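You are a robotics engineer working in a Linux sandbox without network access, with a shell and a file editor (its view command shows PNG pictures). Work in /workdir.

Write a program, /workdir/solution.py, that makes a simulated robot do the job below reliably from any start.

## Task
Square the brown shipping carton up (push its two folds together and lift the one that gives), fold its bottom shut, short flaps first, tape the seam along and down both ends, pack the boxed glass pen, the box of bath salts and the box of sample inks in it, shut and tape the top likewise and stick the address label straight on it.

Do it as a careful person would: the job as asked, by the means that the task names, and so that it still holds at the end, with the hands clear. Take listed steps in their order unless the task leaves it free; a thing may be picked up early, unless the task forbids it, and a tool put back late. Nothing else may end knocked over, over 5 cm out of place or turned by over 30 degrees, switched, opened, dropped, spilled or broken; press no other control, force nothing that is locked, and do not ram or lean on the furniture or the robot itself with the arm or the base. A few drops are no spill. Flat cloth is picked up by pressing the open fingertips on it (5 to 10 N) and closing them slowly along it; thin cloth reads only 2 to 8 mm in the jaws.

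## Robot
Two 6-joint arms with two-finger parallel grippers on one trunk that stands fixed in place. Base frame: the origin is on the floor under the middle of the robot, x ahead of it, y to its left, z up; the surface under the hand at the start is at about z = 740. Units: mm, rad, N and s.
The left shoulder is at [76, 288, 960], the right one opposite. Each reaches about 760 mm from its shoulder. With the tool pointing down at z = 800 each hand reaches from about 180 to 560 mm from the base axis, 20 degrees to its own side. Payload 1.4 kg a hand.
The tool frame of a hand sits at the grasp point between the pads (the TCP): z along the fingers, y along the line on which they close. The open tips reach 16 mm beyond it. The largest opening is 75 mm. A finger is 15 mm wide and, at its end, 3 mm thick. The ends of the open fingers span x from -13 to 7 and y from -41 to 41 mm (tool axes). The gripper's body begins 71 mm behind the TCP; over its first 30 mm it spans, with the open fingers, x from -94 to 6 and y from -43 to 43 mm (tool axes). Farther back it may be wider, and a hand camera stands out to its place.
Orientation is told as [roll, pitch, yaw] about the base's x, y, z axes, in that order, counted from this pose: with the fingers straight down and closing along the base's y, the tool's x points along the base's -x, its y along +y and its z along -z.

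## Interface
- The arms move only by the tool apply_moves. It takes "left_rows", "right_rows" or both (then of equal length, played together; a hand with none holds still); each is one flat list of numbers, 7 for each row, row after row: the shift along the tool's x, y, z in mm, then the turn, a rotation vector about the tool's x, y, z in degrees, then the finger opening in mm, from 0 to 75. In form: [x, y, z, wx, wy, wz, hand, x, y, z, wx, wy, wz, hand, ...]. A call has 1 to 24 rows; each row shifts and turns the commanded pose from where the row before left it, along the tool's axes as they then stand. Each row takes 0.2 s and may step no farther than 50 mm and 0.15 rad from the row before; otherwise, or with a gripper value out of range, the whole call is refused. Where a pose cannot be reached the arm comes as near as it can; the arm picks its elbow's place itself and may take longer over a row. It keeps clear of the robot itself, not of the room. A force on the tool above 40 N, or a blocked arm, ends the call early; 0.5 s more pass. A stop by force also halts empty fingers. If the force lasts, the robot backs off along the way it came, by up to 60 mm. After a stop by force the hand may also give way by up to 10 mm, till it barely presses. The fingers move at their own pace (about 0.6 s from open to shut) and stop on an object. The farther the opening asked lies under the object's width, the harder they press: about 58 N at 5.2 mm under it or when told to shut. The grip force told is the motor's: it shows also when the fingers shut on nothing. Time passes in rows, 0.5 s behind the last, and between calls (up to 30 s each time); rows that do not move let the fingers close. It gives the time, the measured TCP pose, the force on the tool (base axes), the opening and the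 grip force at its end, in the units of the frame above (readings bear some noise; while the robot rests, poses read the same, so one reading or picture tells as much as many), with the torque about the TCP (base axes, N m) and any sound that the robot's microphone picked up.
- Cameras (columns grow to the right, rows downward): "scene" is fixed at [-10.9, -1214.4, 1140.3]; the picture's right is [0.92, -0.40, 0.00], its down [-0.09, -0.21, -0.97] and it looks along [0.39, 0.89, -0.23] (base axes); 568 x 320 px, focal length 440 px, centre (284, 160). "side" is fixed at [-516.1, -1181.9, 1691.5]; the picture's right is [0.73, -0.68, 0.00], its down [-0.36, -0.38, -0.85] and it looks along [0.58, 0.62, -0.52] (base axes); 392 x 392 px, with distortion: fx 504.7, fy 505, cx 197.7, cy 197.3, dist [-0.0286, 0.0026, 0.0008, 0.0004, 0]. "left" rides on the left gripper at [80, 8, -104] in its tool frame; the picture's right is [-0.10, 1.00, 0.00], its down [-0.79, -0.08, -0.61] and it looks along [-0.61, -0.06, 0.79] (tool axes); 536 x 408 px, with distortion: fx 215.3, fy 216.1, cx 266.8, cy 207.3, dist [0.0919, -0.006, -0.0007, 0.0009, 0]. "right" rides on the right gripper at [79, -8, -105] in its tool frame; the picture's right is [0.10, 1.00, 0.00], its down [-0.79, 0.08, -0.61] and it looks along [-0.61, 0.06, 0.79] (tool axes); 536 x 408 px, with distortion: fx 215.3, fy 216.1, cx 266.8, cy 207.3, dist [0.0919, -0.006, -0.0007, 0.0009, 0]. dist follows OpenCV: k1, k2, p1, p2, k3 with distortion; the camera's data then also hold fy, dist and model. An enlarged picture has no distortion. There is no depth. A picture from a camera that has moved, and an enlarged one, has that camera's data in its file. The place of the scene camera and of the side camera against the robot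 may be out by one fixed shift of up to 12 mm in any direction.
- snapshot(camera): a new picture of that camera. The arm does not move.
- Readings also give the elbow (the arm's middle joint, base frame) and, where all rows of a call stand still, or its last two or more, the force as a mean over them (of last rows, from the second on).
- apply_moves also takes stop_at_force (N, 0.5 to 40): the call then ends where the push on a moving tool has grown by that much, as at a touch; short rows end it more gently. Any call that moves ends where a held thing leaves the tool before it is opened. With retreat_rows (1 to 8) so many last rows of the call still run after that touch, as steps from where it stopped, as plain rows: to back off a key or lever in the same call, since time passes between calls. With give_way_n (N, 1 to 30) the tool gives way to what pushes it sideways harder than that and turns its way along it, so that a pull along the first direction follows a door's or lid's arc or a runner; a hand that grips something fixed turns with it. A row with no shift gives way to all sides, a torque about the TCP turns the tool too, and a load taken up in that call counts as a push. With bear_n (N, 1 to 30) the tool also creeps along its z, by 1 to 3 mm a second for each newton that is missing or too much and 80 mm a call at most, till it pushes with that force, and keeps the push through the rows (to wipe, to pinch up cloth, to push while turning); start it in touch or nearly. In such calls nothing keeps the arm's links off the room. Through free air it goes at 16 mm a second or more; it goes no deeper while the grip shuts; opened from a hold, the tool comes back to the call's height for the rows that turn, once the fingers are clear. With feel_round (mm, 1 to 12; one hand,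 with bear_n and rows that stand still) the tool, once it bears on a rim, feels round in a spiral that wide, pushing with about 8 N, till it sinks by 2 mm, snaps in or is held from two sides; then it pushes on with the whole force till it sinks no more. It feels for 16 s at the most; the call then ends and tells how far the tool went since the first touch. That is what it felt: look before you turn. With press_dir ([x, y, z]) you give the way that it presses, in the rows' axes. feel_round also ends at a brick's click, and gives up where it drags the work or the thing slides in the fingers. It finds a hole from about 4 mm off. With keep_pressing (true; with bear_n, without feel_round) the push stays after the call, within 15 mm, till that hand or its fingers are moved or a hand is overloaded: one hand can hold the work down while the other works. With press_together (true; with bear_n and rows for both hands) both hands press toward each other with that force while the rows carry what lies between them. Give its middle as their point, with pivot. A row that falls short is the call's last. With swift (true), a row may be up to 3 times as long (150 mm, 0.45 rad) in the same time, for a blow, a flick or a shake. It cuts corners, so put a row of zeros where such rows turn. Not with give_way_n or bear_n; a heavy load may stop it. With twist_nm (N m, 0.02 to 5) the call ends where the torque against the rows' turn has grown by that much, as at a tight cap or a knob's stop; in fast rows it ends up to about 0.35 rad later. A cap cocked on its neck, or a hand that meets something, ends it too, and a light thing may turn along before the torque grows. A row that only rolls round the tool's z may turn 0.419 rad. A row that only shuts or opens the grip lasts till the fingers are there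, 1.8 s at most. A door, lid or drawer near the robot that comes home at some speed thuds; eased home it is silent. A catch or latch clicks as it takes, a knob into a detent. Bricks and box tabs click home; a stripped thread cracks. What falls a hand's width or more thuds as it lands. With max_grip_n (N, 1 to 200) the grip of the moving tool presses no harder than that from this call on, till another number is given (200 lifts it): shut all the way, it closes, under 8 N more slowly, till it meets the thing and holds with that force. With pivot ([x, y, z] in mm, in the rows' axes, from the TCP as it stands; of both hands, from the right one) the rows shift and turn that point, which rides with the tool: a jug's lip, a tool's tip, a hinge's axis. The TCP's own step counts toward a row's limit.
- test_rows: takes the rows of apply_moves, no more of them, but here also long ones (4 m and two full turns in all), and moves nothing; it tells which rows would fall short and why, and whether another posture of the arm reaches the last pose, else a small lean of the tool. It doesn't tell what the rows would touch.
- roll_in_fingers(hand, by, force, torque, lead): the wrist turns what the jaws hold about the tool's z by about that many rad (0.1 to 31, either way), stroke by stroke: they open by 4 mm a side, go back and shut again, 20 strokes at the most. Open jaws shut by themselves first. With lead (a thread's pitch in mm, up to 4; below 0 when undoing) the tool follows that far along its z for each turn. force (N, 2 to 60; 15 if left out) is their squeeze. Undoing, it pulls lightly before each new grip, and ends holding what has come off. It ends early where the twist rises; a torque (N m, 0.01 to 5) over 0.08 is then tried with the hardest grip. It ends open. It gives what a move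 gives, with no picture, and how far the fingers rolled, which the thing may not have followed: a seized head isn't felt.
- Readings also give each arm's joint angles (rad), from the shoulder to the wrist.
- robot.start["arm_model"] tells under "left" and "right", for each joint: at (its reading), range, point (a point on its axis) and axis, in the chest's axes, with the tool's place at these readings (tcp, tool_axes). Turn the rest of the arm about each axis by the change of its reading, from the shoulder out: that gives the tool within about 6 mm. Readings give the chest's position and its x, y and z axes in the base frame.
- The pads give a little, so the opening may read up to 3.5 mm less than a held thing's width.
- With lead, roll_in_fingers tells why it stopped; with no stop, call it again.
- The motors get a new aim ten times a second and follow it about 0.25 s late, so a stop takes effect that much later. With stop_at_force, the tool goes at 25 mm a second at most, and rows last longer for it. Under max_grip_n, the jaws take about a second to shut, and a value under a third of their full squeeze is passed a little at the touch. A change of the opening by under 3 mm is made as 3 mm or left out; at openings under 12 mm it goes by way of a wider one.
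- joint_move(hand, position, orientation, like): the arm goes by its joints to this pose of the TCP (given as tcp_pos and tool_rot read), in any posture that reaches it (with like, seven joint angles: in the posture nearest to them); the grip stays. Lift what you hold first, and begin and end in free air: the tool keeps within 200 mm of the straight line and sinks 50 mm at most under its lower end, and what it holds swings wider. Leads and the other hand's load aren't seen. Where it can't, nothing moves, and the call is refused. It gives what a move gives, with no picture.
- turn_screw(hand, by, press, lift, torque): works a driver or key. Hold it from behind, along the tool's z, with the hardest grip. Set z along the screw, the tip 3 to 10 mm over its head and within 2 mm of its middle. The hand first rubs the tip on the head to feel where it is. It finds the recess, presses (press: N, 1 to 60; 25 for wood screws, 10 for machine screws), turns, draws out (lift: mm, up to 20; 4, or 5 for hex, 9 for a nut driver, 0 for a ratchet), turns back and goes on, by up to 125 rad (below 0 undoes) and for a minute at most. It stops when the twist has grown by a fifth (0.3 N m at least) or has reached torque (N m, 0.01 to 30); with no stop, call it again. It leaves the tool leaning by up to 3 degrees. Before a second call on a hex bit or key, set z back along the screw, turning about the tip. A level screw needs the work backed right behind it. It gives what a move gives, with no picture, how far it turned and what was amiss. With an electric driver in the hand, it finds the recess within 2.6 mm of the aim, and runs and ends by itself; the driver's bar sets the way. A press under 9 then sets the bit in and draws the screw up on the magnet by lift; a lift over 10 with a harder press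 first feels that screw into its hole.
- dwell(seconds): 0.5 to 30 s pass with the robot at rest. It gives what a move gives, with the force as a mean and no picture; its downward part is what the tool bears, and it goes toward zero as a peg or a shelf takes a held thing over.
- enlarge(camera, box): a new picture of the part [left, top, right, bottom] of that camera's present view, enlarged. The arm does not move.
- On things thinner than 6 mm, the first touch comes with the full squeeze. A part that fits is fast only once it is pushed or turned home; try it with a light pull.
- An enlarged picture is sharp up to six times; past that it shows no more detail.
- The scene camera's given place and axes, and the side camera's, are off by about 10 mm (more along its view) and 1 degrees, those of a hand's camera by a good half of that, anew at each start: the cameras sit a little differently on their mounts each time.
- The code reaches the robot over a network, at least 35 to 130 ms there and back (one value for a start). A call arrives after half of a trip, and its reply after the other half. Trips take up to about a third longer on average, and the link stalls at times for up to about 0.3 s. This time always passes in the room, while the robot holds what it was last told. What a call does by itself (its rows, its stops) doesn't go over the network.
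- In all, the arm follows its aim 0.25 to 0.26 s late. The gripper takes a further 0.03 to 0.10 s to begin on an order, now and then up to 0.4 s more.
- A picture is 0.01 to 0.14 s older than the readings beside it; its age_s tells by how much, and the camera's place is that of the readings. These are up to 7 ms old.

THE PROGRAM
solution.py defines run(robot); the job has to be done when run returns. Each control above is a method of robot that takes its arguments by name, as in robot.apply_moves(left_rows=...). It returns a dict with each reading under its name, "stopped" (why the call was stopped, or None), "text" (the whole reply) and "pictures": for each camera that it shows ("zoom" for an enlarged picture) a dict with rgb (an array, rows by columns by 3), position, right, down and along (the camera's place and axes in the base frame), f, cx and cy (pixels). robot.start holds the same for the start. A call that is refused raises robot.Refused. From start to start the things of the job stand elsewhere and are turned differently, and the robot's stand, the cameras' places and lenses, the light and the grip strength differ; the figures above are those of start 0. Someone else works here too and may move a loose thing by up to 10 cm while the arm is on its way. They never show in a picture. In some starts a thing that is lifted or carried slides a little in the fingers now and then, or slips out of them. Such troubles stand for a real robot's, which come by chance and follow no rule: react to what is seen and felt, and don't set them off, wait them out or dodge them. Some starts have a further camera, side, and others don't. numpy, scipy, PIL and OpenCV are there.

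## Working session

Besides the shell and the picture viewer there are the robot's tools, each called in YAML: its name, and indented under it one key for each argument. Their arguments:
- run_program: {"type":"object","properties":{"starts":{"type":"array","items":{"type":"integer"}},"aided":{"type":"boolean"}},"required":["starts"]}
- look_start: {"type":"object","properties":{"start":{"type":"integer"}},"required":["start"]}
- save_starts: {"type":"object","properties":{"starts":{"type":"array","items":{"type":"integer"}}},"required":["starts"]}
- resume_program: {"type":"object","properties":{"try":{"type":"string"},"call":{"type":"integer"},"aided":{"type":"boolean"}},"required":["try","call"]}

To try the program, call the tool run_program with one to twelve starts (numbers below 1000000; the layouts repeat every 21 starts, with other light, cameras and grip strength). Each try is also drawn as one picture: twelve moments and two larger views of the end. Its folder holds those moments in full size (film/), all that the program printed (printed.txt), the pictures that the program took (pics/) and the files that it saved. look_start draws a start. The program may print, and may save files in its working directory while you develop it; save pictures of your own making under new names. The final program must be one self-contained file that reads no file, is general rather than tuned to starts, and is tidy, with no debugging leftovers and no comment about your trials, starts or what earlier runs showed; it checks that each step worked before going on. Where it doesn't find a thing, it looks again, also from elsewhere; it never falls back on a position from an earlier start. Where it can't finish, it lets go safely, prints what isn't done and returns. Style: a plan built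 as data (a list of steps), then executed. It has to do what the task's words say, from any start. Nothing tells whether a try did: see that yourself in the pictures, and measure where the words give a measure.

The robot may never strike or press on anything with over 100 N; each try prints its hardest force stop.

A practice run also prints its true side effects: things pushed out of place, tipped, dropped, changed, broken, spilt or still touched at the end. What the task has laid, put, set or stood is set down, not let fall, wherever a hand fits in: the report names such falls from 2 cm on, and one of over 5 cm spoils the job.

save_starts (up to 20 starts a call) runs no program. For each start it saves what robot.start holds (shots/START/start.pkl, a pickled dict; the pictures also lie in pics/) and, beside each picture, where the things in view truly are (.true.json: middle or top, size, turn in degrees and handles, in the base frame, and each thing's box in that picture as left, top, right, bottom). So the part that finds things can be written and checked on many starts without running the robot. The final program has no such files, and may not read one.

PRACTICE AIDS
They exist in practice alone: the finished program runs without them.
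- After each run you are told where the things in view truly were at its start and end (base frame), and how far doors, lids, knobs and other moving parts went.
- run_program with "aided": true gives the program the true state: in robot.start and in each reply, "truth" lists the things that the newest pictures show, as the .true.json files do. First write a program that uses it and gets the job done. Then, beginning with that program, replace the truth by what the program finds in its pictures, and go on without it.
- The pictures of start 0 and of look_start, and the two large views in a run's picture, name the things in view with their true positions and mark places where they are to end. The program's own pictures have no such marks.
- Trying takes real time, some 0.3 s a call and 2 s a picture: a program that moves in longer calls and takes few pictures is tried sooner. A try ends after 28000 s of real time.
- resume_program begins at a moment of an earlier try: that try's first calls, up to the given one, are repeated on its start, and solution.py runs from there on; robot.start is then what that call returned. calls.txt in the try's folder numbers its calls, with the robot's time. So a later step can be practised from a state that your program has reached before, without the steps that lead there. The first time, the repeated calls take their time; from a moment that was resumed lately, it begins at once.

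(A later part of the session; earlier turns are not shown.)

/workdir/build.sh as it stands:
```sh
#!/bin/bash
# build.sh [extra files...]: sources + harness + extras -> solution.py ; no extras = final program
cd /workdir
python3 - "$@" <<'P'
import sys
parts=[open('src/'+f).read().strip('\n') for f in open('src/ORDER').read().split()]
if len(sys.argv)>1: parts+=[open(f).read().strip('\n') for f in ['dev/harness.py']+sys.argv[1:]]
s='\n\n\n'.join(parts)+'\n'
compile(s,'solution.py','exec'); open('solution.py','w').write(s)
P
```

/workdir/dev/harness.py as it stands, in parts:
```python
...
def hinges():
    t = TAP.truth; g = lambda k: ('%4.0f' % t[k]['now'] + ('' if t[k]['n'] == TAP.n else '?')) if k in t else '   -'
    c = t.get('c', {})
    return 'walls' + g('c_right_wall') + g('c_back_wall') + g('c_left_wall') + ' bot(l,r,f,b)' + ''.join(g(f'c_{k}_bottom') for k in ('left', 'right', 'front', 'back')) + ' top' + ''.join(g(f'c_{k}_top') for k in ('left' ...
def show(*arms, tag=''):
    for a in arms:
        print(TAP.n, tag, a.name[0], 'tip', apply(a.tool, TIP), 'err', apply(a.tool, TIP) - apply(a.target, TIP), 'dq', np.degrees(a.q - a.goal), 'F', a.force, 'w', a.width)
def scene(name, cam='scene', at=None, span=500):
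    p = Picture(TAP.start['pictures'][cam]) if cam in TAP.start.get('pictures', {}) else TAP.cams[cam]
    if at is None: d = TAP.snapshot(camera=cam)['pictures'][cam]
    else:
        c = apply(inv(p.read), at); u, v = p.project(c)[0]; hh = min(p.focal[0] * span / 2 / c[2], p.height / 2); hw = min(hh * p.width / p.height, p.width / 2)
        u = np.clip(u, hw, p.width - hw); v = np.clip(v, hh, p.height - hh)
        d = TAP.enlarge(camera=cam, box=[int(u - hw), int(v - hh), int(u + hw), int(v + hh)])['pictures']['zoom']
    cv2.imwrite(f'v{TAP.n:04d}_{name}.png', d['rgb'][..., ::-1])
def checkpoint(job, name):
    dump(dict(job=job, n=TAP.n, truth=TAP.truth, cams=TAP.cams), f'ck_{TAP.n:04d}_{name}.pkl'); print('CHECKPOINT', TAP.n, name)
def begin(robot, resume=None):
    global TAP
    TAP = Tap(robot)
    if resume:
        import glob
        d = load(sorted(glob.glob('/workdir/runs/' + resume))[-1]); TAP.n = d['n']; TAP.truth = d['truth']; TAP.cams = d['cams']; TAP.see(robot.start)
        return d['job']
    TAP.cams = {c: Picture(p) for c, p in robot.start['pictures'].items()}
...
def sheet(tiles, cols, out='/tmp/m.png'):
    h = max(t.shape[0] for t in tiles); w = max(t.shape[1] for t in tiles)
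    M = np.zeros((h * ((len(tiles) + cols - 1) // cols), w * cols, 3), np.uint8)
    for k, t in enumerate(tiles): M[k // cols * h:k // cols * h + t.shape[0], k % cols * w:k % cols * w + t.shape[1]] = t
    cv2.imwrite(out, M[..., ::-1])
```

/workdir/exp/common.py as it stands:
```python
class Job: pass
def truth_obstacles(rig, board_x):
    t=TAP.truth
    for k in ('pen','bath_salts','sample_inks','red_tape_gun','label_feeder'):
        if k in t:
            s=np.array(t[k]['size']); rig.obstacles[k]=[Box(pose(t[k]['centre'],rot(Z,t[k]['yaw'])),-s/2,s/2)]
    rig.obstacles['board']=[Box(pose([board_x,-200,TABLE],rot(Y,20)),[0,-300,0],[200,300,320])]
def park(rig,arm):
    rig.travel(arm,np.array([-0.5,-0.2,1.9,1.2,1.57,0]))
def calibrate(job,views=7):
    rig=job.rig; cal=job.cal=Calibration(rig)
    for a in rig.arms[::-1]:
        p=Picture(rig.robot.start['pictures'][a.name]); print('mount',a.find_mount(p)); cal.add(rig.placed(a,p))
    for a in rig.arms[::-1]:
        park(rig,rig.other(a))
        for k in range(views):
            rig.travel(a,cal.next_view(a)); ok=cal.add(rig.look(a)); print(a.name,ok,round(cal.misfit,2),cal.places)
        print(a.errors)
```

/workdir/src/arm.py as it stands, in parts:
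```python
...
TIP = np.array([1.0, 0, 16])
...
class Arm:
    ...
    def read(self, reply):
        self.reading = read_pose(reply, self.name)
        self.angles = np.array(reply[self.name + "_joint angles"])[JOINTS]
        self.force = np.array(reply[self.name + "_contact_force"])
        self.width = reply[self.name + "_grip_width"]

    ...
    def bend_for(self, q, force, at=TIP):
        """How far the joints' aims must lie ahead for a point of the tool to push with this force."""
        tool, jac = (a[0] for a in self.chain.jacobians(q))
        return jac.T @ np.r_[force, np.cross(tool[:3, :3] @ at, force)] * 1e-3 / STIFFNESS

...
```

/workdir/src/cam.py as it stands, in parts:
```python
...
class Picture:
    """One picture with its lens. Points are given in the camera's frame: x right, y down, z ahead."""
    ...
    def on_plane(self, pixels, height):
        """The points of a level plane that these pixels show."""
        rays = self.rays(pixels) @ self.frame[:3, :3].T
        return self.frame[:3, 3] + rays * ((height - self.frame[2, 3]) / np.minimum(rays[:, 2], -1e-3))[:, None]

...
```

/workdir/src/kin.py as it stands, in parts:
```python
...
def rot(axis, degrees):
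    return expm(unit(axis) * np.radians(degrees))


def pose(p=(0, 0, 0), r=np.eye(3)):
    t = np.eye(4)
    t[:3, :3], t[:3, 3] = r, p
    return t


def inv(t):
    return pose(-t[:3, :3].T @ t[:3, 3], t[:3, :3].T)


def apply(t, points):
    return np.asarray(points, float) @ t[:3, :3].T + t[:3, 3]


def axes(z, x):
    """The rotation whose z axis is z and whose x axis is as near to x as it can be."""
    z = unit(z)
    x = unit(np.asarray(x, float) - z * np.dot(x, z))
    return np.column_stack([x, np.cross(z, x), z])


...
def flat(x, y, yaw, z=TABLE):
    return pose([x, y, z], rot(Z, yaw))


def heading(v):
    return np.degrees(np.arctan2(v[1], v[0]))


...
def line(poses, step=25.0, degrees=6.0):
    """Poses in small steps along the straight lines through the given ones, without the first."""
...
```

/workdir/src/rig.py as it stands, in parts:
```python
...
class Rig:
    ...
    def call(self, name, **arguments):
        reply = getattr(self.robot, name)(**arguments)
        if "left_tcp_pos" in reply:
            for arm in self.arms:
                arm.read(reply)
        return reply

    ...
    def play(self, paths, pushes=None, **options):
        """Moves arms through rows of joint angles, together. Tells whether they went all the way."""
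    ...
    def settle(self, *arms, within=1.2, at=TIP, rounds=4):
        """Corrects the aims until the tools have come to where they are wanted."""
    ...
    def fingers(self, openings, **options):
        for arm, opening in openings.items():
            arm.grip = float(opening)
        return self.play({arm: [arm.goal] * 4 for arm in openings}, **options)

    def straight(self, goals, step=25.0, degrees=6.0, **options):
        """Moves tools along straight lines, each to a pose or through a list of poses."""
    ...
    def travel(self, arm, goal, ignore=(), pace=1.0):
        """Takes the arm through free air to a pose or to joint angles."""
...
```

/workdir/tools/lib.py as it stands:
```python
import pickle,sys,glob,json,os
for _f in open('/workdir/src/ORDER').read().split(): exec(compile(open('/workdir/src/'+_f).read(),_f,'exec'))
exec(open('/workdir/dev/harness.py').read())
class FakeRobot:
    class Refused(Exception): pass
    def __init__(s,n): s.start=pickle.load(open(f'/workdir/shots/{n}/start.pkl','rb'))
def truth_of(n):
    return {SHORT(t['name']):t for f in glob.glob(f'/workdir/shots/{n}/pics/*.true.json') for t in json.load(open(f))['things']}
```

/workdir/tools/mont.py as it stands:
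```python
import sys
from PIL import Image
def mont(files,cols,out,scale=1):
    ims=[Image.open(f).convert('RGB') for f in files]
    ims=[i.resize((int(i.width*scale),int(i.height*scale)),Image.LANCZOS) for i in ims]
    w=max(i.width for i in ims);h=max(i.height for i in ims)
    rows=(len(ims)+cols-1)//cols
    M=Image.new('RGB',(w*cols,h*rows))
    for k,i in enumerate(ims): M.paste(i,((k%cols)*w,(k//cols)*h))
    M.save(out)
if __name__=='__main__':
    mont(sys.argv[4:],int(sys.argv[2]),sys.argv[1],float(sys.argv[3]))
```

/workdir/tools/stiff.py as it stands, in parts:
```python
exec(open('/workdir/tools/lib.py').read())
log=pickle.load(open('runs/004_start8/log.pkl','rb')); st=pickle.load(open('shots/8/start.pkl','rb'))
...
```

View /tmp/m.png

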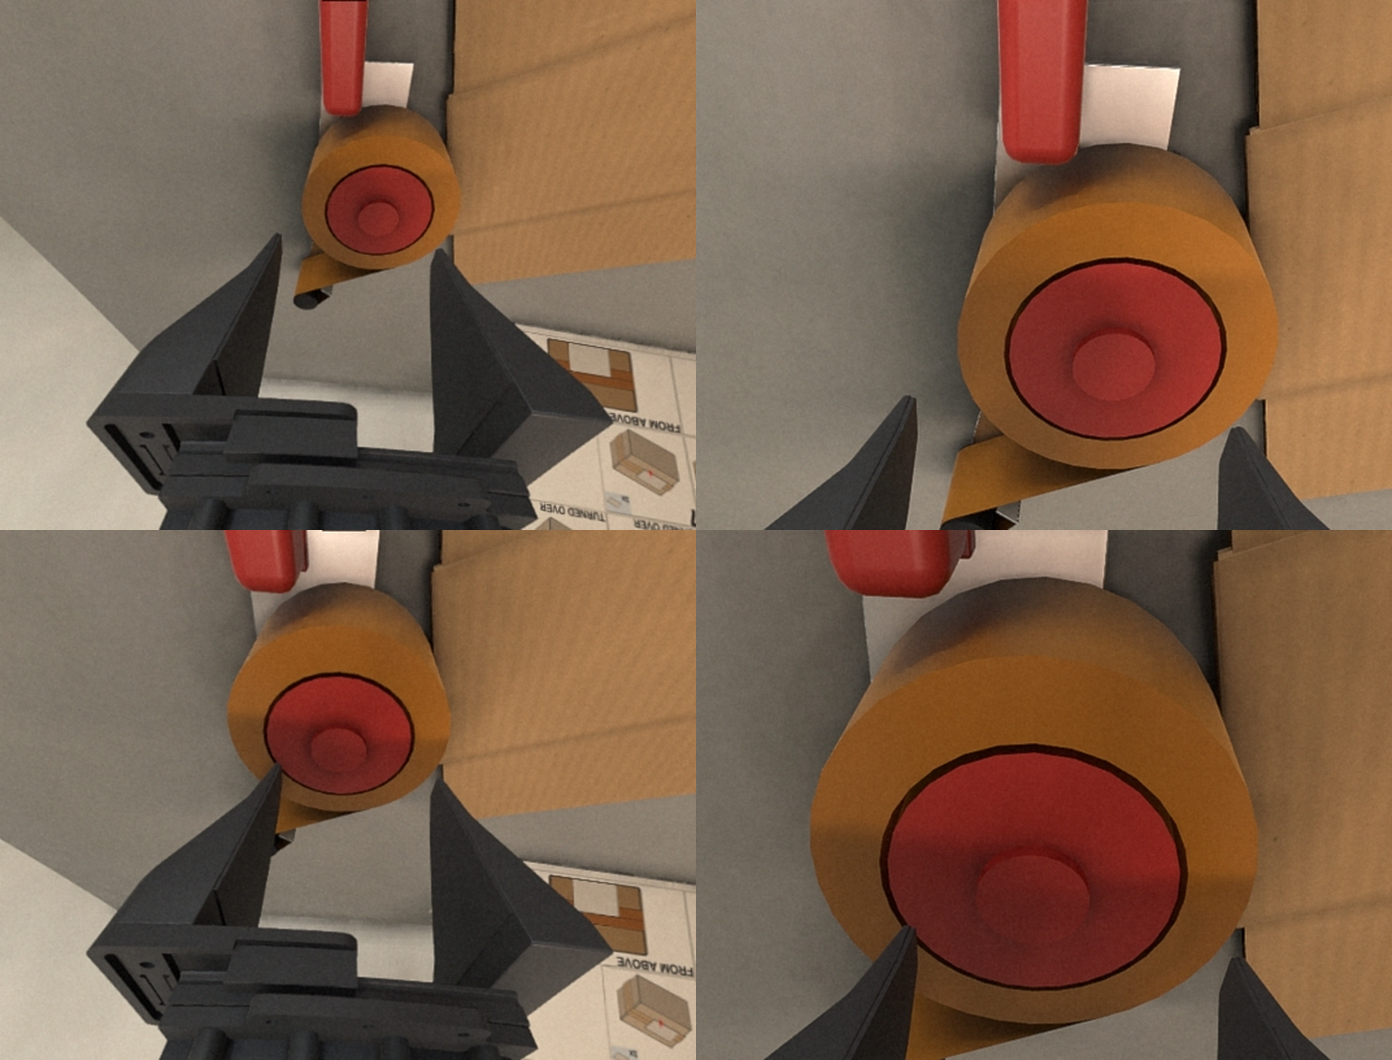

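```bash
cd /workdir; cat > exp/e3.py <<'EOF'
def run(robot):
    job=begin(robot,'005*/ck_0037*'); square(job)
def square(job):
    rig=job.rig; L,R=rig.arms; C=job.C; ex,ey=C[:3,0],C[:3,1]
    rig.fingers({L:0,R:0})
    def hand(p,tilt,pitch): # tip at p (carton frame); leaning by tilt toward +x of the carton
        r=rot(ex,pitch)@axes(-Z*np.cos(np.radians(tilt))+ex*np.sin(np.radians(tilt)),-ey); return pose(apply(C,p)-r@TIP,r)
    hl=lambda p: hand(p,40,0); hr=lambda p: hand(p,-25,15)
    def loc(a): return apply(inv(C),apply(a.tool,TIP))
    rig.travel(L,hl([-135,0,70])); rig.travel(R,hr([285,0,60])); rig.settle(L,R)
    rig.straight({L:hl([-126,0,4]),R:hr([278,0,6])}); rig.settle(L,R); show(L,R)
    for d in (8,16,22,28):
        rig.straight({L:hl([-126+d,0,4]),R:hr([278-d,0,6])}); print(d,loc(L),loc(R),L.force,R.force); print(hinges())
    scene('in',at=apply(C,[75,0,50]))
    def tip(th,d):
        a=np.radians(th); edge=np.array([115+150*np.cos(a)+3.5*np.sin(a),0,3.5+150*np.sin(a)-3.5*np.cos(a)])
        return edge+[-d,0,0]-min(th/3,12)*np.array([np.cos(a),0,np.sin(a)])
    for a,b,d in ((2,5,15),(5,10,14),(10,20,10),(20,40,4),(40,70,0),(70,90,0)):
        rig.straight({R:[hr(tip(t,d)) for t in np.linspace(a,b,4)]}); print(b,loc(L),loc(R),L.force,R.force); scene(f'th{b}',at=apply(C,[75,0,50])); print(hinges())
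    checkpoint(job,'sq')
    for a,b in ((90,70),(70,50)):
        rig.straight({R:[hr(tip(t,0)) for t in np.linspace(a,b,5)]}); print(b,loc(R),R.force); print(hinges())
    rig.straight({R:hr([280,0,130])}); scene('rel',at=apply(C,[75,0,50])); print(hinges())
    rig.call('dwell',seconds=10); print(hinges())
EOF
./build.sh exp/common.py exp/e3.py
```

```text
(no output)
```

resume_program:
  try: "005_start4"
  call: 37
  aided: true

```text
start 4: the program ran to its end; ended at 133 s after 31 calls; force stops 0; side effects: po carton left is still touched; picture: runs/007_start4/film.png
truly, at the start (base frame, mm): brown shipping carton middle [353.0, -154.0, 742.0], turned -77.0 degrees; boxed glass pen middle [313.0, 116.0, 756.0], turned 73.0 degrees; brown shipping carton inside top [305.0, -165.0, 818.0], turned -77.0 degrees; box of bath salts middle [478.0, 219.0, 760.0], turned -14.0 degrees; box of sample inks middle [436.0, 91.0, 762.0], turned -161.0 degrees; address label middle [581.0, 65.0, 815.0], turned -85.0 degrees; brown shipping carton left wall middle [344.0, -115.0, 748.0], turned to 2.0 degrees (shut 90.0, open 0.0); brown shipping carton front bottom flap middle [262.0, -175.0, 742.0], turned to 0.0 degrees (shut 90.0, open 0.0); brown shipping carton back wall middle [386.0, -301.0, 751.0], turned to 178.0 degrees (shut 90.0, open 0.0); brown shipping carton left bottom flap middle [257.0, -135.0, 748.0], turned to 0.0 degrees (shut 90.0, open 0.0); brown shipping carton back bottom flap middle [295.0, -321.0, 751.0], turned to 0.0 degrees (shut 90.0, open 0.0); brown shipping carton front top flap middle [445.0, -134.0, 742.0], turned to 0.0 degrees (shut 90.0, open 0.0); brown shipping carton left top flap middle [432.0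, -95.0, 748.0], turned to 0.0 degrees (shut 90.0, open 0.0); brown shipping carton right wall middle [395.0, -340.0, 744.0], turned to 2.0 degrees (shut 90.0, open 0.0); brown shipping carton back top flap middle [478.0, -280.0, 751.0], turned to 0.0 degrees (shut 90.0, open 0.0); brown shipping carton right bottom flap middle [307.0, -359.0, 744.0], turned to -0.0 degrees (shut 90.0, open 0.0)
truly, at the end (base frame, mm): brown shipping carton middle [356.0, -165.0, 742.0], turned -77.0 degrees; boxed glass pen middle [313.0, 116.0, 756.0], turned 73.0 degrees; brown shipping carton inside top [308.0, -176.0, 819.0], turned -77.0 degrees; box of bath salts middle [478.0, 219.0, 760.0], turned -14.0 degrees; box of sample inks middle [436.0, 91.0, 762.0], turned -161.0 degrees; address label middle [581.0, 65.0, 815.0], turned -85.0 degrees; brown shipping carton left wall middle [347.0, -126.0, 749.0], turned to 2.0 degrees (shut 90.0, open 0.0); brown shipping carton left top flap middle [435.0, -106.0, 749.0], turned to 0.1 degrees (shut 90.0, open 0.0); brown shipping carton left bottom flap middle [259.0, -146.0, 749.0], turned to 0.1 degrees (shut 90.0, open 0.0); brown shipping carton front top flap middle [447.0, -144.0, 742.0], turned to -0.0 degrees (shut 90.0, open 0.0); brown shipping carton front bottom flap middle [264.0, -186.0, 742.0], turned to -0.0 degrees (shut 90.0, open 0.0); brown shipping carton right wall middle [398.0, -351.0, 744.0], turned to 2.0 degrees (shut 90.0, open 0.0); brown shipping carton back wall middle [389.0, -311.0, 751.0], turned to 178.0 degrees (shut 90.0, open 0.0); brown shipping carton right bottom flap middle [310.0, -370.0, 744.0], turned to 0.0 degrees (shut 90.0, open 0.0); brown shipping carton right top flap middle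 [486.0, -331.0, 744.0], turned to 0.0 degrees (shut 90.0, open 0.0); brown shipping carton back bottom flap middle [298.0, -332.0, 751.0], turned to 0.4 degrees (shut 90.0, open 0.0)
truly, parts that move: brown shipping carton left wall turns from 90 (shut) to 0 (open) degrees: 2 at the start, 2 to 2 on the way, 2 at the end; brown shipping carton front bottom flap turns from 90 (shut) to 0 (open) degrees: 0 at the start, 0 to 0 on the way, -0 at the end; brown shipping carton back wall turns from 90 (shut) to 0 (open) degrees: 178 at the start, 178 to 178 on the way, 178 at the end; brown shipping carton left bottom flap turns from 90 (shut) to 0 (open) degrees: 0 at the start, 0 to 0.1 on the way, 0.1 at the end; brown shipping carton back bottom flap turns from 90 (shut) to 0 (open) degrees: 0 at the start, 0 to 0.4 on the way, 0.4 at the end; brown shipping carton front top flap turns from 90 (shut) to 0 (open) degrees: 0 at the start, 0 to 0 on the way, -0 at the end; brown shipping carton left top flap turns from 90 (shut) to 0 (open) degrees: 0 at the start, 0 to 0.1 on the way, 0.1 at the end; brown shipping carton right wall turns from 90 (shut) to 0 (open) degrees: 2 at the start, 2 to 2 on the way, 2 at the end
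2 -0.6] dq [ 0.   0.2 -0.2 -0.  -0.   0.2] F [-3.   1.6  1.3] w 0.0
8 [-117.3    3.8    8.8] [269.8  -0.    4.3] [-2.5  2.4  1.8] [ 5.7 -5.  -2.9]
walls   2 178   2 bot(l,r,f,b)   0  -0   0?   0 top   0  -0   0   0 c[353.0, -154.0, 742.0] yaw -77.0 tilt 0
16 [-115.1    0.5    3. ] [266.7   2.7   3.9] [-4.2  4.1  2.5] [ 4.2 -4.4 -2.1]
walls   2 178   2 bot(l,r,f,b)   0  -0   0?   0 top   0  -0   0   0 c[353.0, -154.0, 742.0] yaw -77.0 tilt 0
22 [-113.8    0.8    2.4] [267.4   7.4   4.4] [-3.7  6.9  3.8] [ 4.7 -5.4 -2.7]
walls   2 178   2 bot(l,r,f,b)   0  -0   0?   0 top   0  -0   0   0 c[355.0, -156.0, 742.0] yaw -76.0 tilt 0
28 [-110.3    1.6    3.2] [270.2  11.2   4.1] [-3.   7.6  7. ] [ 4.8 -7.4 -1.6]
walls   2 178   2 bot(l,r,f,b)   0  -0   0?   0 top   0  -0   0   0 c[358.0, -158.0, 742.0] yaw -76.0 tilt 0
5 [-110.3    1.6    3.2] [270.6  11.5   9.9] [-3.   8.1  5.1] [ 2.6 -6.1 -2.7]
walls   2 178   2 bot(l,r,f,b)   0  -0   0?   0 top   0  -0   0   0 c[358.0, -158.0, 743.0] yaw -76.0 tilt 1
10 [-109.7    1.1    2.9] [269.1  11.9  21.6] [-2.9  8.3  5.3] [ 3.6 -6.9 -1.9]
walls   2 178   2 bot(l,r,f,b)   0  -0   0?   0 top   0  -0   0   0 c[358.0, -158.0, 747.0] yaw -76.0 tilt 3
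20 [-109.7    1.1    2.9] [267.2  12.9  46.8] [-2.6  8.3  4.8] [ 4.3 -8.  -1.9]
walls   2 178   2 bot(l,r,f,b)   0  -0   0?   0 top   0  -0   0   0 c[358.0, -158.0, 755.0] yaw -76.0 tilt 6
40 [-110.1    1.1    2.5] [258.7  19.6  90.2] [-2.4  7.8  5.9] [ 4.1 -9.2  0.3]
walls   2 178   2 bot(l,r,f,b)   0  -0   0   0 top   0  -0   0   0? c[359.0, -155.0, 768.0] yaw -74.0 tilt 13
70 [-111.9    1.7    1.3] [236.6  38.5 143.3] [-2.6  8.1  6.5] [  8.  -16.1   5.6]
walls   2 178   2 bot(l,r,f,b)   0  -0   0   0 top   0  -0   0   0? c[364.0, -147.0, 784.0] yaw -71.0 tilt 21
90 [-111.9    1.7    1.3] [218.9  65.9 170. ] [-3.3  8.9  5.6] [  8.8 -18.2   7.1]
walls   2 178   2 bot(l,r,f,b)   0  -0   0   0 top   0  -0   0   0? c[372.0, -141.0, 792.0] yaw -66.0 tilt 26
CHECKPOINT 63 sq
70 [238.7  31.5 137.4] [-2.7 -6.1  2.6]
walls   2 178   2 bot(l,r,f,b)   0  -0   0   0 top   0  -0   0   0? c[362.0, -148.0, 782.0] yaw -73.0 tilt 20
50 [251.3  18.  104.8] [-4.  -3.2  2.3]
walls   2 178   2 bot(l,r,f,b)   0  -0   0   0 top   0  -0   0   0? c[359.0, -152.0, 772.0] yaw -75.0 tilt 15
walls   2 178   2 bot(l,r,f,b)   0   0  -0   0 top   0   0  -0   0? c[356.0, -164.0, 742.0] yaw -77.0 tilt 0
walls   2 178   2 bot(l,r,f,b)   0   0  -0   0 top   0   0  -0   0? c[356.0, -165.0, 742.0] yaw -77.0 tilt 0
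```

```bash
cd /workdir
cat > exp/e3.py <<'EOF'
def run(robot):
    job=begin(robot,'005*/ck_0037*'); square(job)
def wall(): 
    t=TAP.truth; return [t[k]['now'] for k in ('c_right_wall','c_left_wall')],t['c']['centre'],t['c']['tilt']
def square(job):
    rig=job.rig; L,R=rig.arms; C=job.C; ex,ey=C[:3,0],C[:3,1]
    rig.fingers({L:0,R:0})
    def hand(p,tilt,pitch): # tip at p (carton frame); leaning by tilt toward +x of the carton
        r=rot(ex,pitch)@axes(-Z*np.cos(np.radians(tilt))+ex*np.sin(np.radians(tilt)),-ey); return pose(apply(C,p)-r@TIP,r)
    hl=lambda p: hand(p,50,0); hr=lambda p: hand(p,-30,15)
    def loc(a): return apply(inv(C),apply(a.tool,TIP))
    def push(fl,fr,n=4):
        P={a:np.linspace(a.push,a.bend_for(a.goal,f),n+1)[1:] for a,f in ((L,fl),(R,fr))}
        rig.play({a:[a.goal]*n for a in (L,R)},P)
    def say(tag): print(tag,'L',loc(L),np.degrees(L.q-L.goal),C[:3,:3].T@L.force,'R',loc(R),np.degrees(R.q-R.goal),C[:3,:3].T@R.force,wall())
    rig.travel(L,hl([-135,0,70])); rig.travel(R,hr([285,0,60])); rig.settle(L,R)
    for zc in (8,10,6):
        rig.straight({L:hl([-126,0,3.5]),R:hr([280,0,zc])}); rig.settle(L,R,within=0.6); say('at')
        rig.straight({L:hl([-117,0,3]),R:hr([268,0,zc])}); say('near')
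        for f in (4,8,14,20,26):
            push(ex*f-Z*1,-ex*f); say(f)
            if wall()[0][0]>5: break
        scene(f'sq{zc}',at=apply(C,[75,0,50]))
        if wall()[0][0]>5: break
        rig.straight({R:hr([268,0,zc+8])}); say('lift')
        if wall()[0][0]>5: break
        push(0*ex,0*ex); rig.straight({L:hl([-130,0,10]),R:hr([285,0,15])})
EOF
./build.sh exp/common.py exp/e3.py
```

```text
(no output)
```

resume_program:
  try: "005_start4"
  call: 37
  aided: true

```text
start 4: the program ran to its end; ended at 153 s after 52 calls; force stops 0; side effects: po pen is still touched; picture: runs/008_start4/film.png
truly, at the start (base frame, mm): brown shipping carton middle [353.0, -154.0, 742.0], turned -77.0 degrees; boxed glass pen middle [313.0, 116.0, 756.0], turned 73.0 degrees; brown shipping carton inside top [305.0, -165.0, 818.0], turned -77.0 degrees; box of bath salts middle [478.0, 219.0, 760.0], turned -14.0 degrees; box of sample inks middle [436.0, 91.0, 762.0], turned -161.0 degrees; address label middle [581.0, 65.0, 815.0], turned -85.0 degrees; brown shipping carton left wall middle [344.0, -115.0, 748.0], turned to 2.0 degrees (shut 90.0, open 0.0); brown shipping carton front bottom flap middle [262.0, -175.0, 742.0], turned to 0.0 degrees (shut 90.0, open 0.0); brown shipping carton back wall middle [386.0, -301.0, 751.0], turned to 178.0 degrees (shut 90.0, open 0.0); brown shipping carton left bottom flap middle [257.0, -135.0, 748.0], turned to 0.0 degrees (shut 90.0, open 0.0); brown shipping carton back bottom flap middle [295.0, -321.0, 751.0], turned to 0.0 degrees (shut 90.0, open 0.0); brown shipping carton front top flap middle [445.0, -134.0, 742.0], turned to 0.0 degrees (shut 90.0, open 0.0); brown shipping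 carton left top flap middle [432.0, -95.0, 748.0], turned to 0.0 degrees (shut 90.0, open 0.0); brown shipping carton right wall middle [395.0, -340.0, 744.0], turned to 2.0 degrees (shut 90.0, open 0.0); brown shipping carton back top flap middle [478.0, -280.0, 751.0], turned to 0.0 degrees (shut 90.0, open 0.0); brown shipping carton right bottom flap middle [307.0, -359.0, 744.0], turned to -0.0 degrees (shut 90.0, open 0.0)
truly, at the end (base frame, mm): brown shipping carton middle [350.0, -136.0, 742.0], turned -78.0 degrees; boxed glass pen middle [296.0, 139.0, 756.0], turned 75.0 degrees; brown shipping carton inside top [301.0, -147.0, 818.0], turned -78.0 degrees; box of bath salts middle [478.0, 219.0, 760.0], turned -14.0 degrees; box of sample inks middle [438.0, 109.0, 762.0], turned -173.0 degrees; address label middle [581.0, 65.0, 815.0], turned -85.0 degrees; brown shipping carton left wall middle [341.0, -97.0, 748.0], turned to 2.0 degrees (shut 90.0, open 0.0); brown shipping carton left bottom flap middle [253.0, -116.0, 748.0], turned to 0.0 degrees (shut 90.0, open 0.0); brown shipping carton right wall middle [390.0, -322.0, 744.0], turned to 2.0 degrees (shut 90.0, open 0.0); brown shipping carton left top flap middle [429.0, -78.0, 748.0], turned to 0.0 degrees (shut 90.0, open 0.0); brown shipping carton front bottom flap middle [258.0, -156.0, 742.0], turned to -0.0 degrees (shut 90.0, open 0.0); brown shipping carton right top flap middle [478.0, -303.0, 744.0], turned to -0.0 degrees (shut 90.0, open 0.0); brown shipping carton right bottom flap middle [302.0, -341.0, 744.0], turned to -0.0 degrees (shut 90.0, open 0.0); brown shipping carton front top flap middle [441.0, -116.0, 742.0], turned to -0.0 degrees (shut 90.0, open 0.0);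 brown shipping carton back wall middle [381.0, -283.0, 751.0], turned to 178.0 degrees (shut 90.0, open 0.0); red tape gun middle [532.0, -566.0, 769.0], turned 26.0 degrees
truly, parts that move: brown shipping carton left wall turns from 90 (shut) to 0 (open) degrees: 2 at the start, 2 to 2 on the way, 2 at the end; brown shipping carton front bottom flap turns from 90 (shut) to 0 (open) degrees: 0 at the start, 0 to 0 on the way, -0 at the end; brown shipping carton back wall turns from 90 (shut) to 0 (open) degrees: 178 at the start, 178 to 178 on the way, 178 at the end; brown shipping carton left bottom flap turns from 90 (shut) to 0 (open) degrees: 0 at the start, 0 to 0 on the way, 0 at the end; brown shipping carton back bottom flap turns from 90 (shut) to 0 (open) degrees: 0 at the start, 0 to 0 on the way, 0 at the end; brown shipping carton front top flap turns from 90 (shut) to 0 (open) degrees: 0 at the start, 0 to 0 on the way, -0 at the end; brown shipping carton left top flap turns from 90 (shut) to 0 (open) degrees: 0 at the start, 0 to 0 on the way, 0 at the end; brown shipping carton right wall turns from 90 (shut) to 0 (open) degrees: 2 at the start, 2 to 2 on the way, 2 at the end
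] [ 3.1  0.4  2.7 11.5 -9.6  3.2] [2.5 1.7 0.2] ([2.0, 2.0], [350.0, -136.0, 742.0], 0)
20 L [-80.1  20.3  22.6] [ 2.1  1.3 -3.2 -8.5  2.8 -0.2] [-2.3 -1.9  2.2] R [161.3 -25.8  55.5] [  4.6   0.9   3.5  17.1 -13.9   4.3] [-0.9 -1.6  1. ] ([2.0, 2.0], [350.0, -136.0, 742.0], 0)
26 L [-63.2  24.9  40.6] [  2.9   1.3  -4.2 -12.9   2.6   0.3] [-1.8 -0.4 -1.3] R [135.8 -31.5  73.4] [  5.9   1.3   4.7  22.  -18.    5.8] [2.5 0.4 0.4] ([2.0, 2.0], [350.0, -136.0, 742.0], 0)
lift L [-62.8  24.   40.6] [  3.    1.3  -4.2 -12.9   2.6   0.3] [-2.5 -0.4  0.8] R [134.3 -33.8  79.1] [  5.9   2.2   4.5  22.7 -18.    5.7] [ 0.9 -1.2 -1.5] ([2.0, 2.0], [350.0, -136.0, 742.0], 0)
  >> 79  ["left hand out of reach, approached as far as the arm can: row 1 (row 1: the arm would meet the robot's body; short by 8.0 mm and 0.017 rad)"]
at L [-124.1    2.2    6.1] [ 0.1  0.   0.   0.  -0.  -0.1] [ 3.8  4.2 13.6] R [279.    0.4   6.2] [-0.1 -0.   0.  -0.  -0.   0.1] [ 5.7  4.2 -2.4] ([2.0, 2.0], [350.0, -136.0, 742.0], 0)
  >> 80  ["left hand out of reach, approached as far as the arm can: row 1 (row 1: the arm would meet the robot's body; short by 10.0 mm and 0.017 rad)"]
near L [-124.     1.2    5.9] [ 0.1  0.  -0.   0.   0.   0.1] [ 3.   3.2 14.8] R [268.9   0.1   8.1] [ 0.1 -0.   0.  -0.  -0.   0.1] [ 8.2  4.5 -2.7] ([2.0, 2.0], [350.0, -136.0, 742.0], 0)
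4 L [-121.9    3.1    7.6] [ 0.1  0.  -0.3 -0.2  0.   0.2] [-0.5  2.  16.7] R [248.   -2.1  15.8] [ 0.9 -0.1  0.3  3.1 -3.1  0.5] [ 5.8  2.3 -1.2] ([2.0, 2.0], [350.0, -136.0, 742.0], 0)
8 L [-120.3    3.1    8.7] [ 0.2  0.  -0.5 -0.5 -0.1  0.3] [-5.   2.3 15.2] R [223.5  -9.6  24. ] [ 1.9  0.1  1.1  7.  -5.7  1.7] [-1.1 -1.4  0.3] ([2.0, 2.0], [350.0, -136.0, 742.0], 0)
14 L [-110.9   -3.8   12.8] [ 1.5  0.5 -0.7 -2.6 -0.9  0.8] [-6.3 -0.9 13.7] R [191.5 -17.6  39.4] [  3.2   0.    2.3  12.2 -10.    3. ] [-1.2 -2.7  1.8] ([2.0, 2.0], [350.0, -136.0, 742.0], 0)
20 L [-97.4  -9.5  17.8] [ 3.   1.5 -1.8 -5.4 -1.8  1.4] [-5.1 -2.8  8.1] R [162.5 -24.3  56.1] [  4.7   0.6   2.9  17.7 -14.1   4.1] [-0.2  0.5  1.5] ([2.0, 2.0], [350.0, -136.0, 742.0], 0)
26 L [-82.9  -9.5  25.8] [ 4.2  2.1 -3.  -8.3 -1.9  1.5] [-3.7 -2.9  3.7] R [135.6 -31.2  73.9] [  6.    1.4   3.9  23.2 -18.4   5.3] [-0.7 -2.   2.2] ([2.0, 2.0], [350.0, -136.0, 742.0], 0)
lift L [-82.3  -9.   26.3] [ 4.2  2.1 -3.1 -8.3 -1.9  1.5] [-2.8 -0.9  2.1] R [131.6 -32.4  79.1] [  6.3   1.6   4.6  23.  -18.4   5.9] [-3.3 -3.7  1.5] ([2.0, 2.0], [350.0, -136.0, 742.0], 0)
```

```bash
cd /workdir; cut -c1-260 runs/008_start4/printed.txt | head -24; python3 tools/mont.py /tmp/m.png 2 1 runs/008_start4/v*.png
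```

```text
at L [-121.7    3.4   10.4] [-0.1 -0.5 -0.2 -1.  -0.5  0.2] [-2.7  0.  14.8] R [279.9  -0.4   8.4] [-0.   0.1 -0.2  0.3 -0.  -0.4] [ 0.6  0.2 -1.3] ([2.0, 2.0], [353.0, -154.0, 742.0], 0)
near L [-112.8    0.7    9.7] [-0.1 -0.2 -0.1 -1.  -1.1  1.1] [-5.7 -0.6 15.2] R [269.1  -0.1   8.7] [-0.1 -0.  -0.2  0.2  0.  -0.3] [ 6.9  5.3 -3. ] ([2.0, 2.0], [353.0, -154.0, 742.0], 0)
4 L [-107.3    0.8   12.1] [ 0.5 -0.2 -0.6 -1.6 -0.8  1.3] [-4.5 -0.6 11. ] R [248.4  -4.3  15.4] [ 0.7 -0.   0.4  3.3 -2.5  0.4] [ 1.4 -0.3 -0.9] ([2.0, 2.0], [351.0, -142.0, 742.0], 0)
8 L [-99.8   1.6  14.7] [ 1.1  0.3 -1.3 -3.3 -0.7  1.5] [-5.5 -1.7  9.4] R [222.8 -10.7  23.7] [ 1.7 -0.1  1.6  6.7 -5.7  1.6] [-1.8 -1.9  0.9] ([2.0, 2.0], [351.0, -142.0, 742.0], 0)
14 L [-84.6   5.6  24.8] [ 2.2  0.5 -2.2 -6.7 -0.1  1.7] [-4.2 -2.9  3.2] R [193.  -16.2  39.5] [ 3.1 -0.1  2.2 11.8 -9.7  2.8] [ 1.1 -0.5  0.4] ([2.0, 2.0], [351.0, -142.0, 742.0], 0)
20 L [-66.4  12.5  41.4] [  2.9   0.9  -3.8 -11.1  -0.3   2.1] [-1.   0.9  1.7] R [162.9 -23.   56.6] [  4.6   0.2   3.3  16.9 -14.    4.4] [0.9 0.5 0. ] ([2.0, 2.0], [351.0, -142.0, 742.0], 0)
26 L [-50.4  13.   60.5] [  3.8   0.8  -4.9 -15.2  -1.    3.1] [-0.2  0.3 -2.8] R [135.9 -29.7  73.7] [  6.    1.1   4.2  22.4 -18.2   5.5] [-1.  -3.5  1. ] ([2.0, 2.0], [351.0, -142.0, 742.0], 0)
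lift L [-50.4  13.   60.5] [  3.8   0.8  -4.9 -15.2  -1.    3.2] [-0.3  0.1 -1.8] R [135.  -31.9  79.2] [  5.9   2.1   4.   23.1 -18.2   5.5] [ 1.1  1.2 -2.2] ([2.0, 2.0], [351.0, -142.0, 742.0], 0)
at L [-121.5   -0.6    9.3] [ 0.1 -0.2 -0.  -1.1 -0.9  0.7] [ 1.2 -0.8 19.3] R [279.5  -1.2   7.7] [-0.   0.4 -0.1  0.1  0.1 -0.1] [ 5.2  5.1 -1.8] ([2.0, 2.0], [351.0, -142.0, 742.0], 0)
near L [-121.8   -3.1    5.3] [-0.6 -0.8  0.1  2.4 -1.5 -0.1] [-4.8 -1.6 22.7] R [267.9  -3.2   6.9] [-0.3  0.6 -0.1  0.4  0.  -0.3] [ 4.1  2.3 -1.8] ([2.0, 2.0], [351.0, -142.0, 742.0], 0)
4 L [-119.2   -1.4    6.7] [-0.4 -0.9 -0.1  1.9 -0.9  0.1] [-7.4 -1.1 21. ] R [247.8  -6.7  12.7] [ 0.7  0.4  0.8  2.7 -2.1  0.7] [ 2.7  1.1 -0.9] ([2.0, 2.0], [350.0, -136.0, 742.0], 0)
8 L [-107.2    5.     9.4] [ 0.6 -0.2 -0.9 -1.3  0.6  0.2] [-5.5 -2.4 16.6] R [222.1 -12.2  21.5] [ 1.8  0.4  1.8  6.2 -5.3  1.7] [-2.8 -3.3  1. ] ([2.0, 2.0], [350.0, -136.0, 742.0], 0)
14 L [-93.6  13.5  15.1] [ 1.5  0.5 -1.8 -5.1  2.4  0.1] [-4.2 -1.9  8.6] R [191.3 -18.8  38. ] [ 3.1  0.4  2.7 11.5 -9.6  3.2] [2.5 1.7 0.2] ([2.0, 2.0], [350.0, -136.0, 742.0], 0)
20 L [-80.1  20.3  22.6] [ 2.1  1.3 -3.2 -8.5  2.8 -0.2] [-2.3 -1.9  2.2] R [161.3 -25.8  55.5] [  4.6   0.9   3.5  17.1 -13.9   4.3] [-0.9 -1.6  1. ] ([2.0, 2.0], [350.0, -136.0, 742.0], 0)
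26 L [-63.2  24.9  40.6] [  2.9   1.3  -4.2 -12.9   2.6   0.3] [-1.8 -0.4 -1.3] R [135.8 -31.5  73.4] [  5.9   1.3   4.7  22.  -18.    5.8] [2.5 0.4 0.4] ([2.0, 2.0], [350.0, -136.0, 742.0], 0)
lift L [-62.8  24.   40.6] [  3.    1.3  -4.2 -12.9   2.6   0.3] [-2.5 -0.4  0.8] R [134.3 -33.8  79.1] [  5.9   2.2   4.5  22.7 -18.    5.7] [ 0.9 -1.2 -1.5] ([2.0, 2.0], [350.0, -136.0, 742.0], 0)
  >> 79  ["left hand out of reach, approached as far as the arm can: row 1 (row 1: the arm would meet the robot's body; short by 8.0 mm and 0.017 rad)"]
at L [-124.1    2.2    6.1] [ 0.1  0.   0.   0.  -0.  -0.1] [ 3.8  4.2 13.6] R [279.    0.4   6.2] [-0.1 -0.   0.  -0.  -0.   0.1] [ 5.7  4.2 -2.4] ([2.0, 2.0], [350.0, -136.0, 742.0], 0)
  >> 80  ["left hand out of reach, approached as far as the arm can: row 1 (row 1: the arm would meet the robot's body; short by 10.0 mm and 0.017 rad)"]
near L [-124.     1.2    5.9] [ 0.1  0.  -0.   0.   0.   0.1] [ 3.   3.2 14.8] R [268.9   0.1   8.1] [ 0.1 -0.   0.  -0.  -0.   0.1] [ 8.2  4.5 -2.7] ([2.0, 2.0], [350.0, -136.0, 742.0], 0)
4 L [-121.9    3.1    7.6] [ 0.1  0.  -0.3 -0.2  0.   0.2] [-0.5  2.  16.7] R [248.   -2.1  15.8] [ 0.9 -0.1  0.3  3.1 -3.1  0.5] [ 5.8  2.3 -1.2] ([2.0, 2.0], [350.0, -136.0, 742.0], 0)
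8 L [-120.3    3.1    8.7] [ 0.2  0.  -0.5 -0.5 -0.1  0.3] [-5.   2.3 15.2] R [223.5  -9.6  24. ] [ 1.9  0.1  1.1  7.  -5.7  1.7] [-1.1 -1.4  0.3] ([2.0, 2.0], [350.0, -136.0, 742.0], 0)
14 L [-110.9   -3.8   12.8] [ 1.5  0.5 -0.7 -2.6 -0.9  0.8] [-6.3 -0.9 13.7] R [191.5 -17.6  39.4] [  3.2   0.    2.3  12.2 -10.    3. ] [-1.2 -2.7  1.8] ([2.0, 2.0], [350.0, -136.0, 742.0], 0)
20 L [-97.4  -9.5  17.8] [ 3.   1.5 -1.8 -5.4 -1.8  1.4] [-5.1 -2.8  8.1] R [162.5 -24.3  56.1] [  4.7   0.6   2.9  17.7 -14.1   4.1] [-0.2  0.5  1.5] ([2.0, 2.0], [350.0, -136.0, 742.0], 0)
```

View /tmp/m.png

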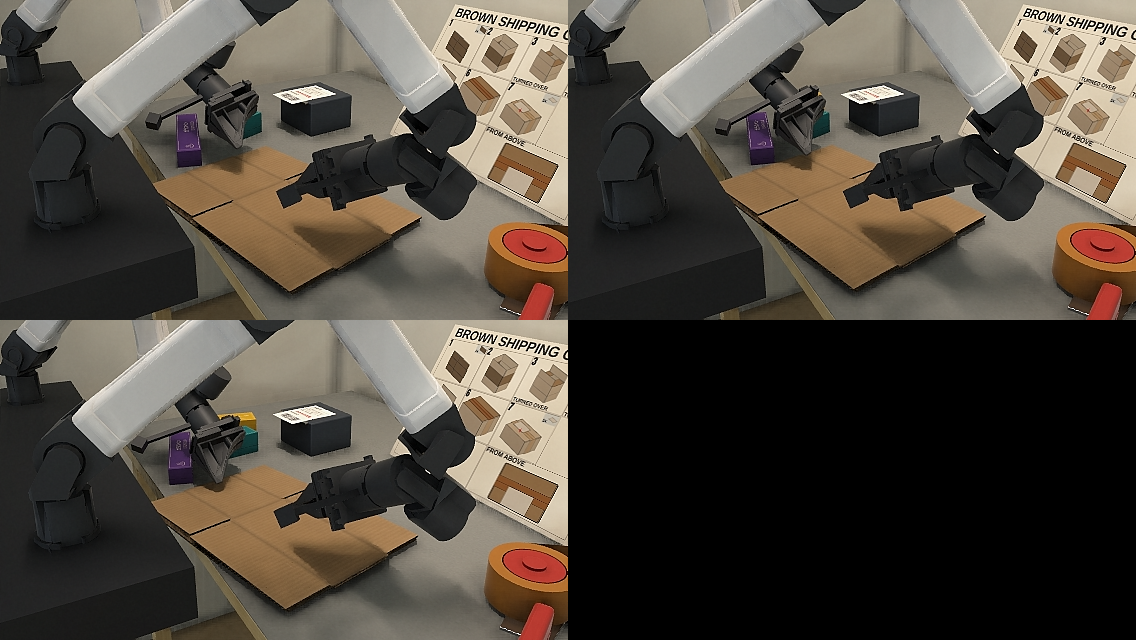

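```bash
cd /workdir; cat > tools/maps.py <<'EOF'
exec(open('/workdir/tools/lib.py').read())
tiles=[]
S=0.27
def P(p): return (int((450-p[1])*S*16),int((900-p[0])*S*16))
def rect(im,T,lo,hi,col,fill=True):
    c=apply(T,[[lo[0],lo[1],0],[hi[0],lo[1],0],[hi[0],hi[1],0],[lo[0],hi[1],0]]); pts=np.array([P(p) for p in c])
    cv2.fillPoly(im,[pts],col,cv2.LINE_AA,4) if fill else cv2.polylines(im,[pts],True,col,1,cv2.LINE_AA,4)
for n in range(20):
    t=truth_of(n); im=np.full((int(900*S),int(1300*S),3),235,np.uint8)
    for x in range(0,900,100): cv2.line(im,P([x,450]),P([x,-850]),(205,205,205),1,8,4)
    for y in range(-800,450,100): cv2.line(im,P([0,y]),P([900,y]),(205,205,205) if y else (120,120,120),1,8,4)
    for y in (300,-300): cv2.circle(im,P([60,y]),12*16,(0,0,0),-1,8,4)
    c=t['c']; T=flat(*c['centre'][:2],c['yaw']); rect(im,T,(-115,-131),(265,131),(200,150,90)); rect(im,T,(-115,-55),(115,55),(0,0,0),False)
    for k,col in (('pen',(130,40,170)),('bath_salts',(220,190,0)),('sample_inks',(0,150,150)),('label_feeder',(50,50,50)),('address_label',(255,255,255)),('red_tape_gun',(220,50,30))):
        if k in t: s=np.array(t[k]['size'])/2; rect(im,flat(*t[k]['centre'][:2],t[k]['yaw']),-s,s,col)
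    cv2.putText(im,str(n),(4,16),0,.55,(0,0,0),2); im[-1]=0; im[:,-1]=0; tiles.append(im)
    g=t.get('red_tape_gun'); print(n,c['centre'][:2],c['yaw'],g and (g['centre'][:2],g['yaw']), t.get('address_label',{}).get('centre'), t.get('address_label',{}).get('yaw'))
sheet(tiles,4)
EOF
python3 tools/maps.py
```

```text
0 [401.0, -168.0] -86.0 None [534.0, 62.0, 815.0] -78.0
1 [493.0, -267.0] -90.0 None [650.0, 15.0, 815.0] -82.0
2 [435.0, -143.0] -103.0 None [499.0, 68.0, 815.0] -99.0Traceback (most recent call last):
  File "/workdir/tools/maps.py", line 13, in <module>
    c=t['c']; T=flat(*c['centre'][:2],c['yaw']); rect(im,T,(-115,-131),(265,131),(200,150,90)); rect(im,T,(-115,-55),(115,55),(0,0,0),False)
      ~^^^^^
KeyError: 'c'
```

View /tmp/m.png

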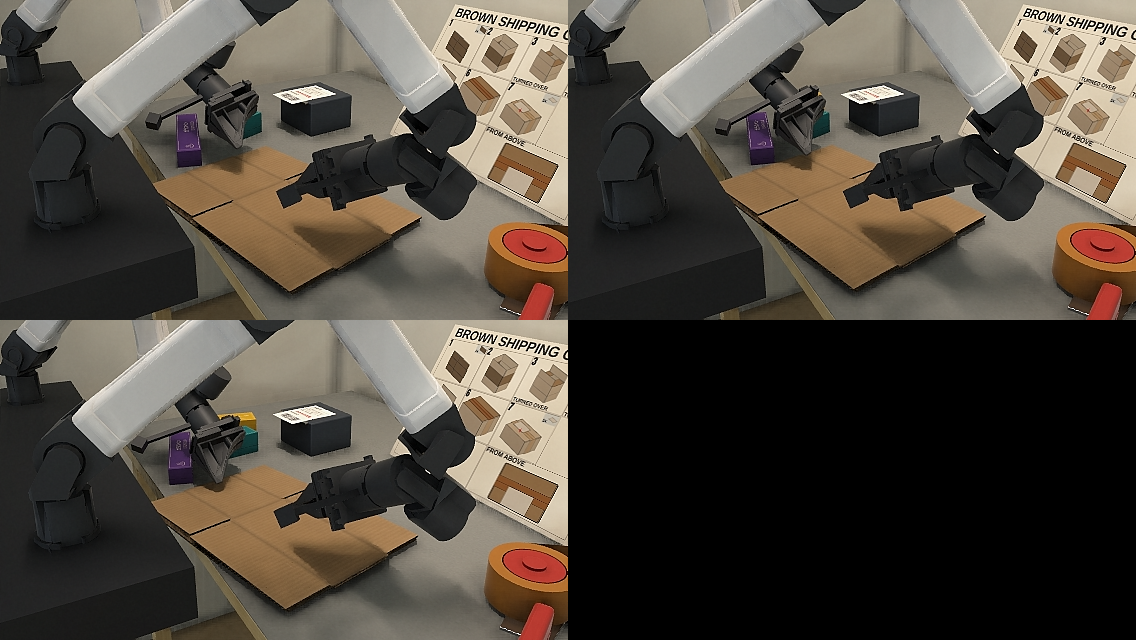

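```bash
cd /workdir; cat >> tools/lib.py <<'EOF'
def carton_of(t):
    if 'c' in t: return flat(*t['c']['centre'][:2],t['c']['yaw'])
    w=t.get('c_back_wall') or t['c_right_wall']; yaw=heading(-np.array(w['axis']))-90
    T=flat(*w['pivot'][:2],yaw); return T@pose([-265 if 'c_back_wall' in t else -115,0,0])
EOF
python3 - <<'EOF'
import re
s=open('/workdir/tools/maps.py').read()
s=s.replace("c=t['c']; T=flat(*c['centre'][:2],c['yaw']);","T=carton_of(t); c=dict(centre=T[:3,3].round(),yaw=round(heading(T[:,0])));")
s=s.replace("    cv2.putText","""    st=FakeRobot(n).start
    for cam in ('scene','side','right'):
        if cam in st['pictures']:
            p=Picture(st['pictures'][cam]); r=p.rgb+4; m=(r[...,0]>2.0*r[...,1])&(r[...,0]>70)&(r[...,1]<1.5*r[...,2]); v,u=np.nonzero(m)
            if len(u):
                for q in p.on_plane(np.column_stack([u,v]),785):
                    if abs(q).max()<2000: cv2.circle(im,P(q),8,(220,50,30),-1,8,4)
    cv2.putText""")
open('/workdir/tools/maps.py','w').write(s)
EOF
python3 tools/maps.py >/dev/null
```

```text
(no output)
```

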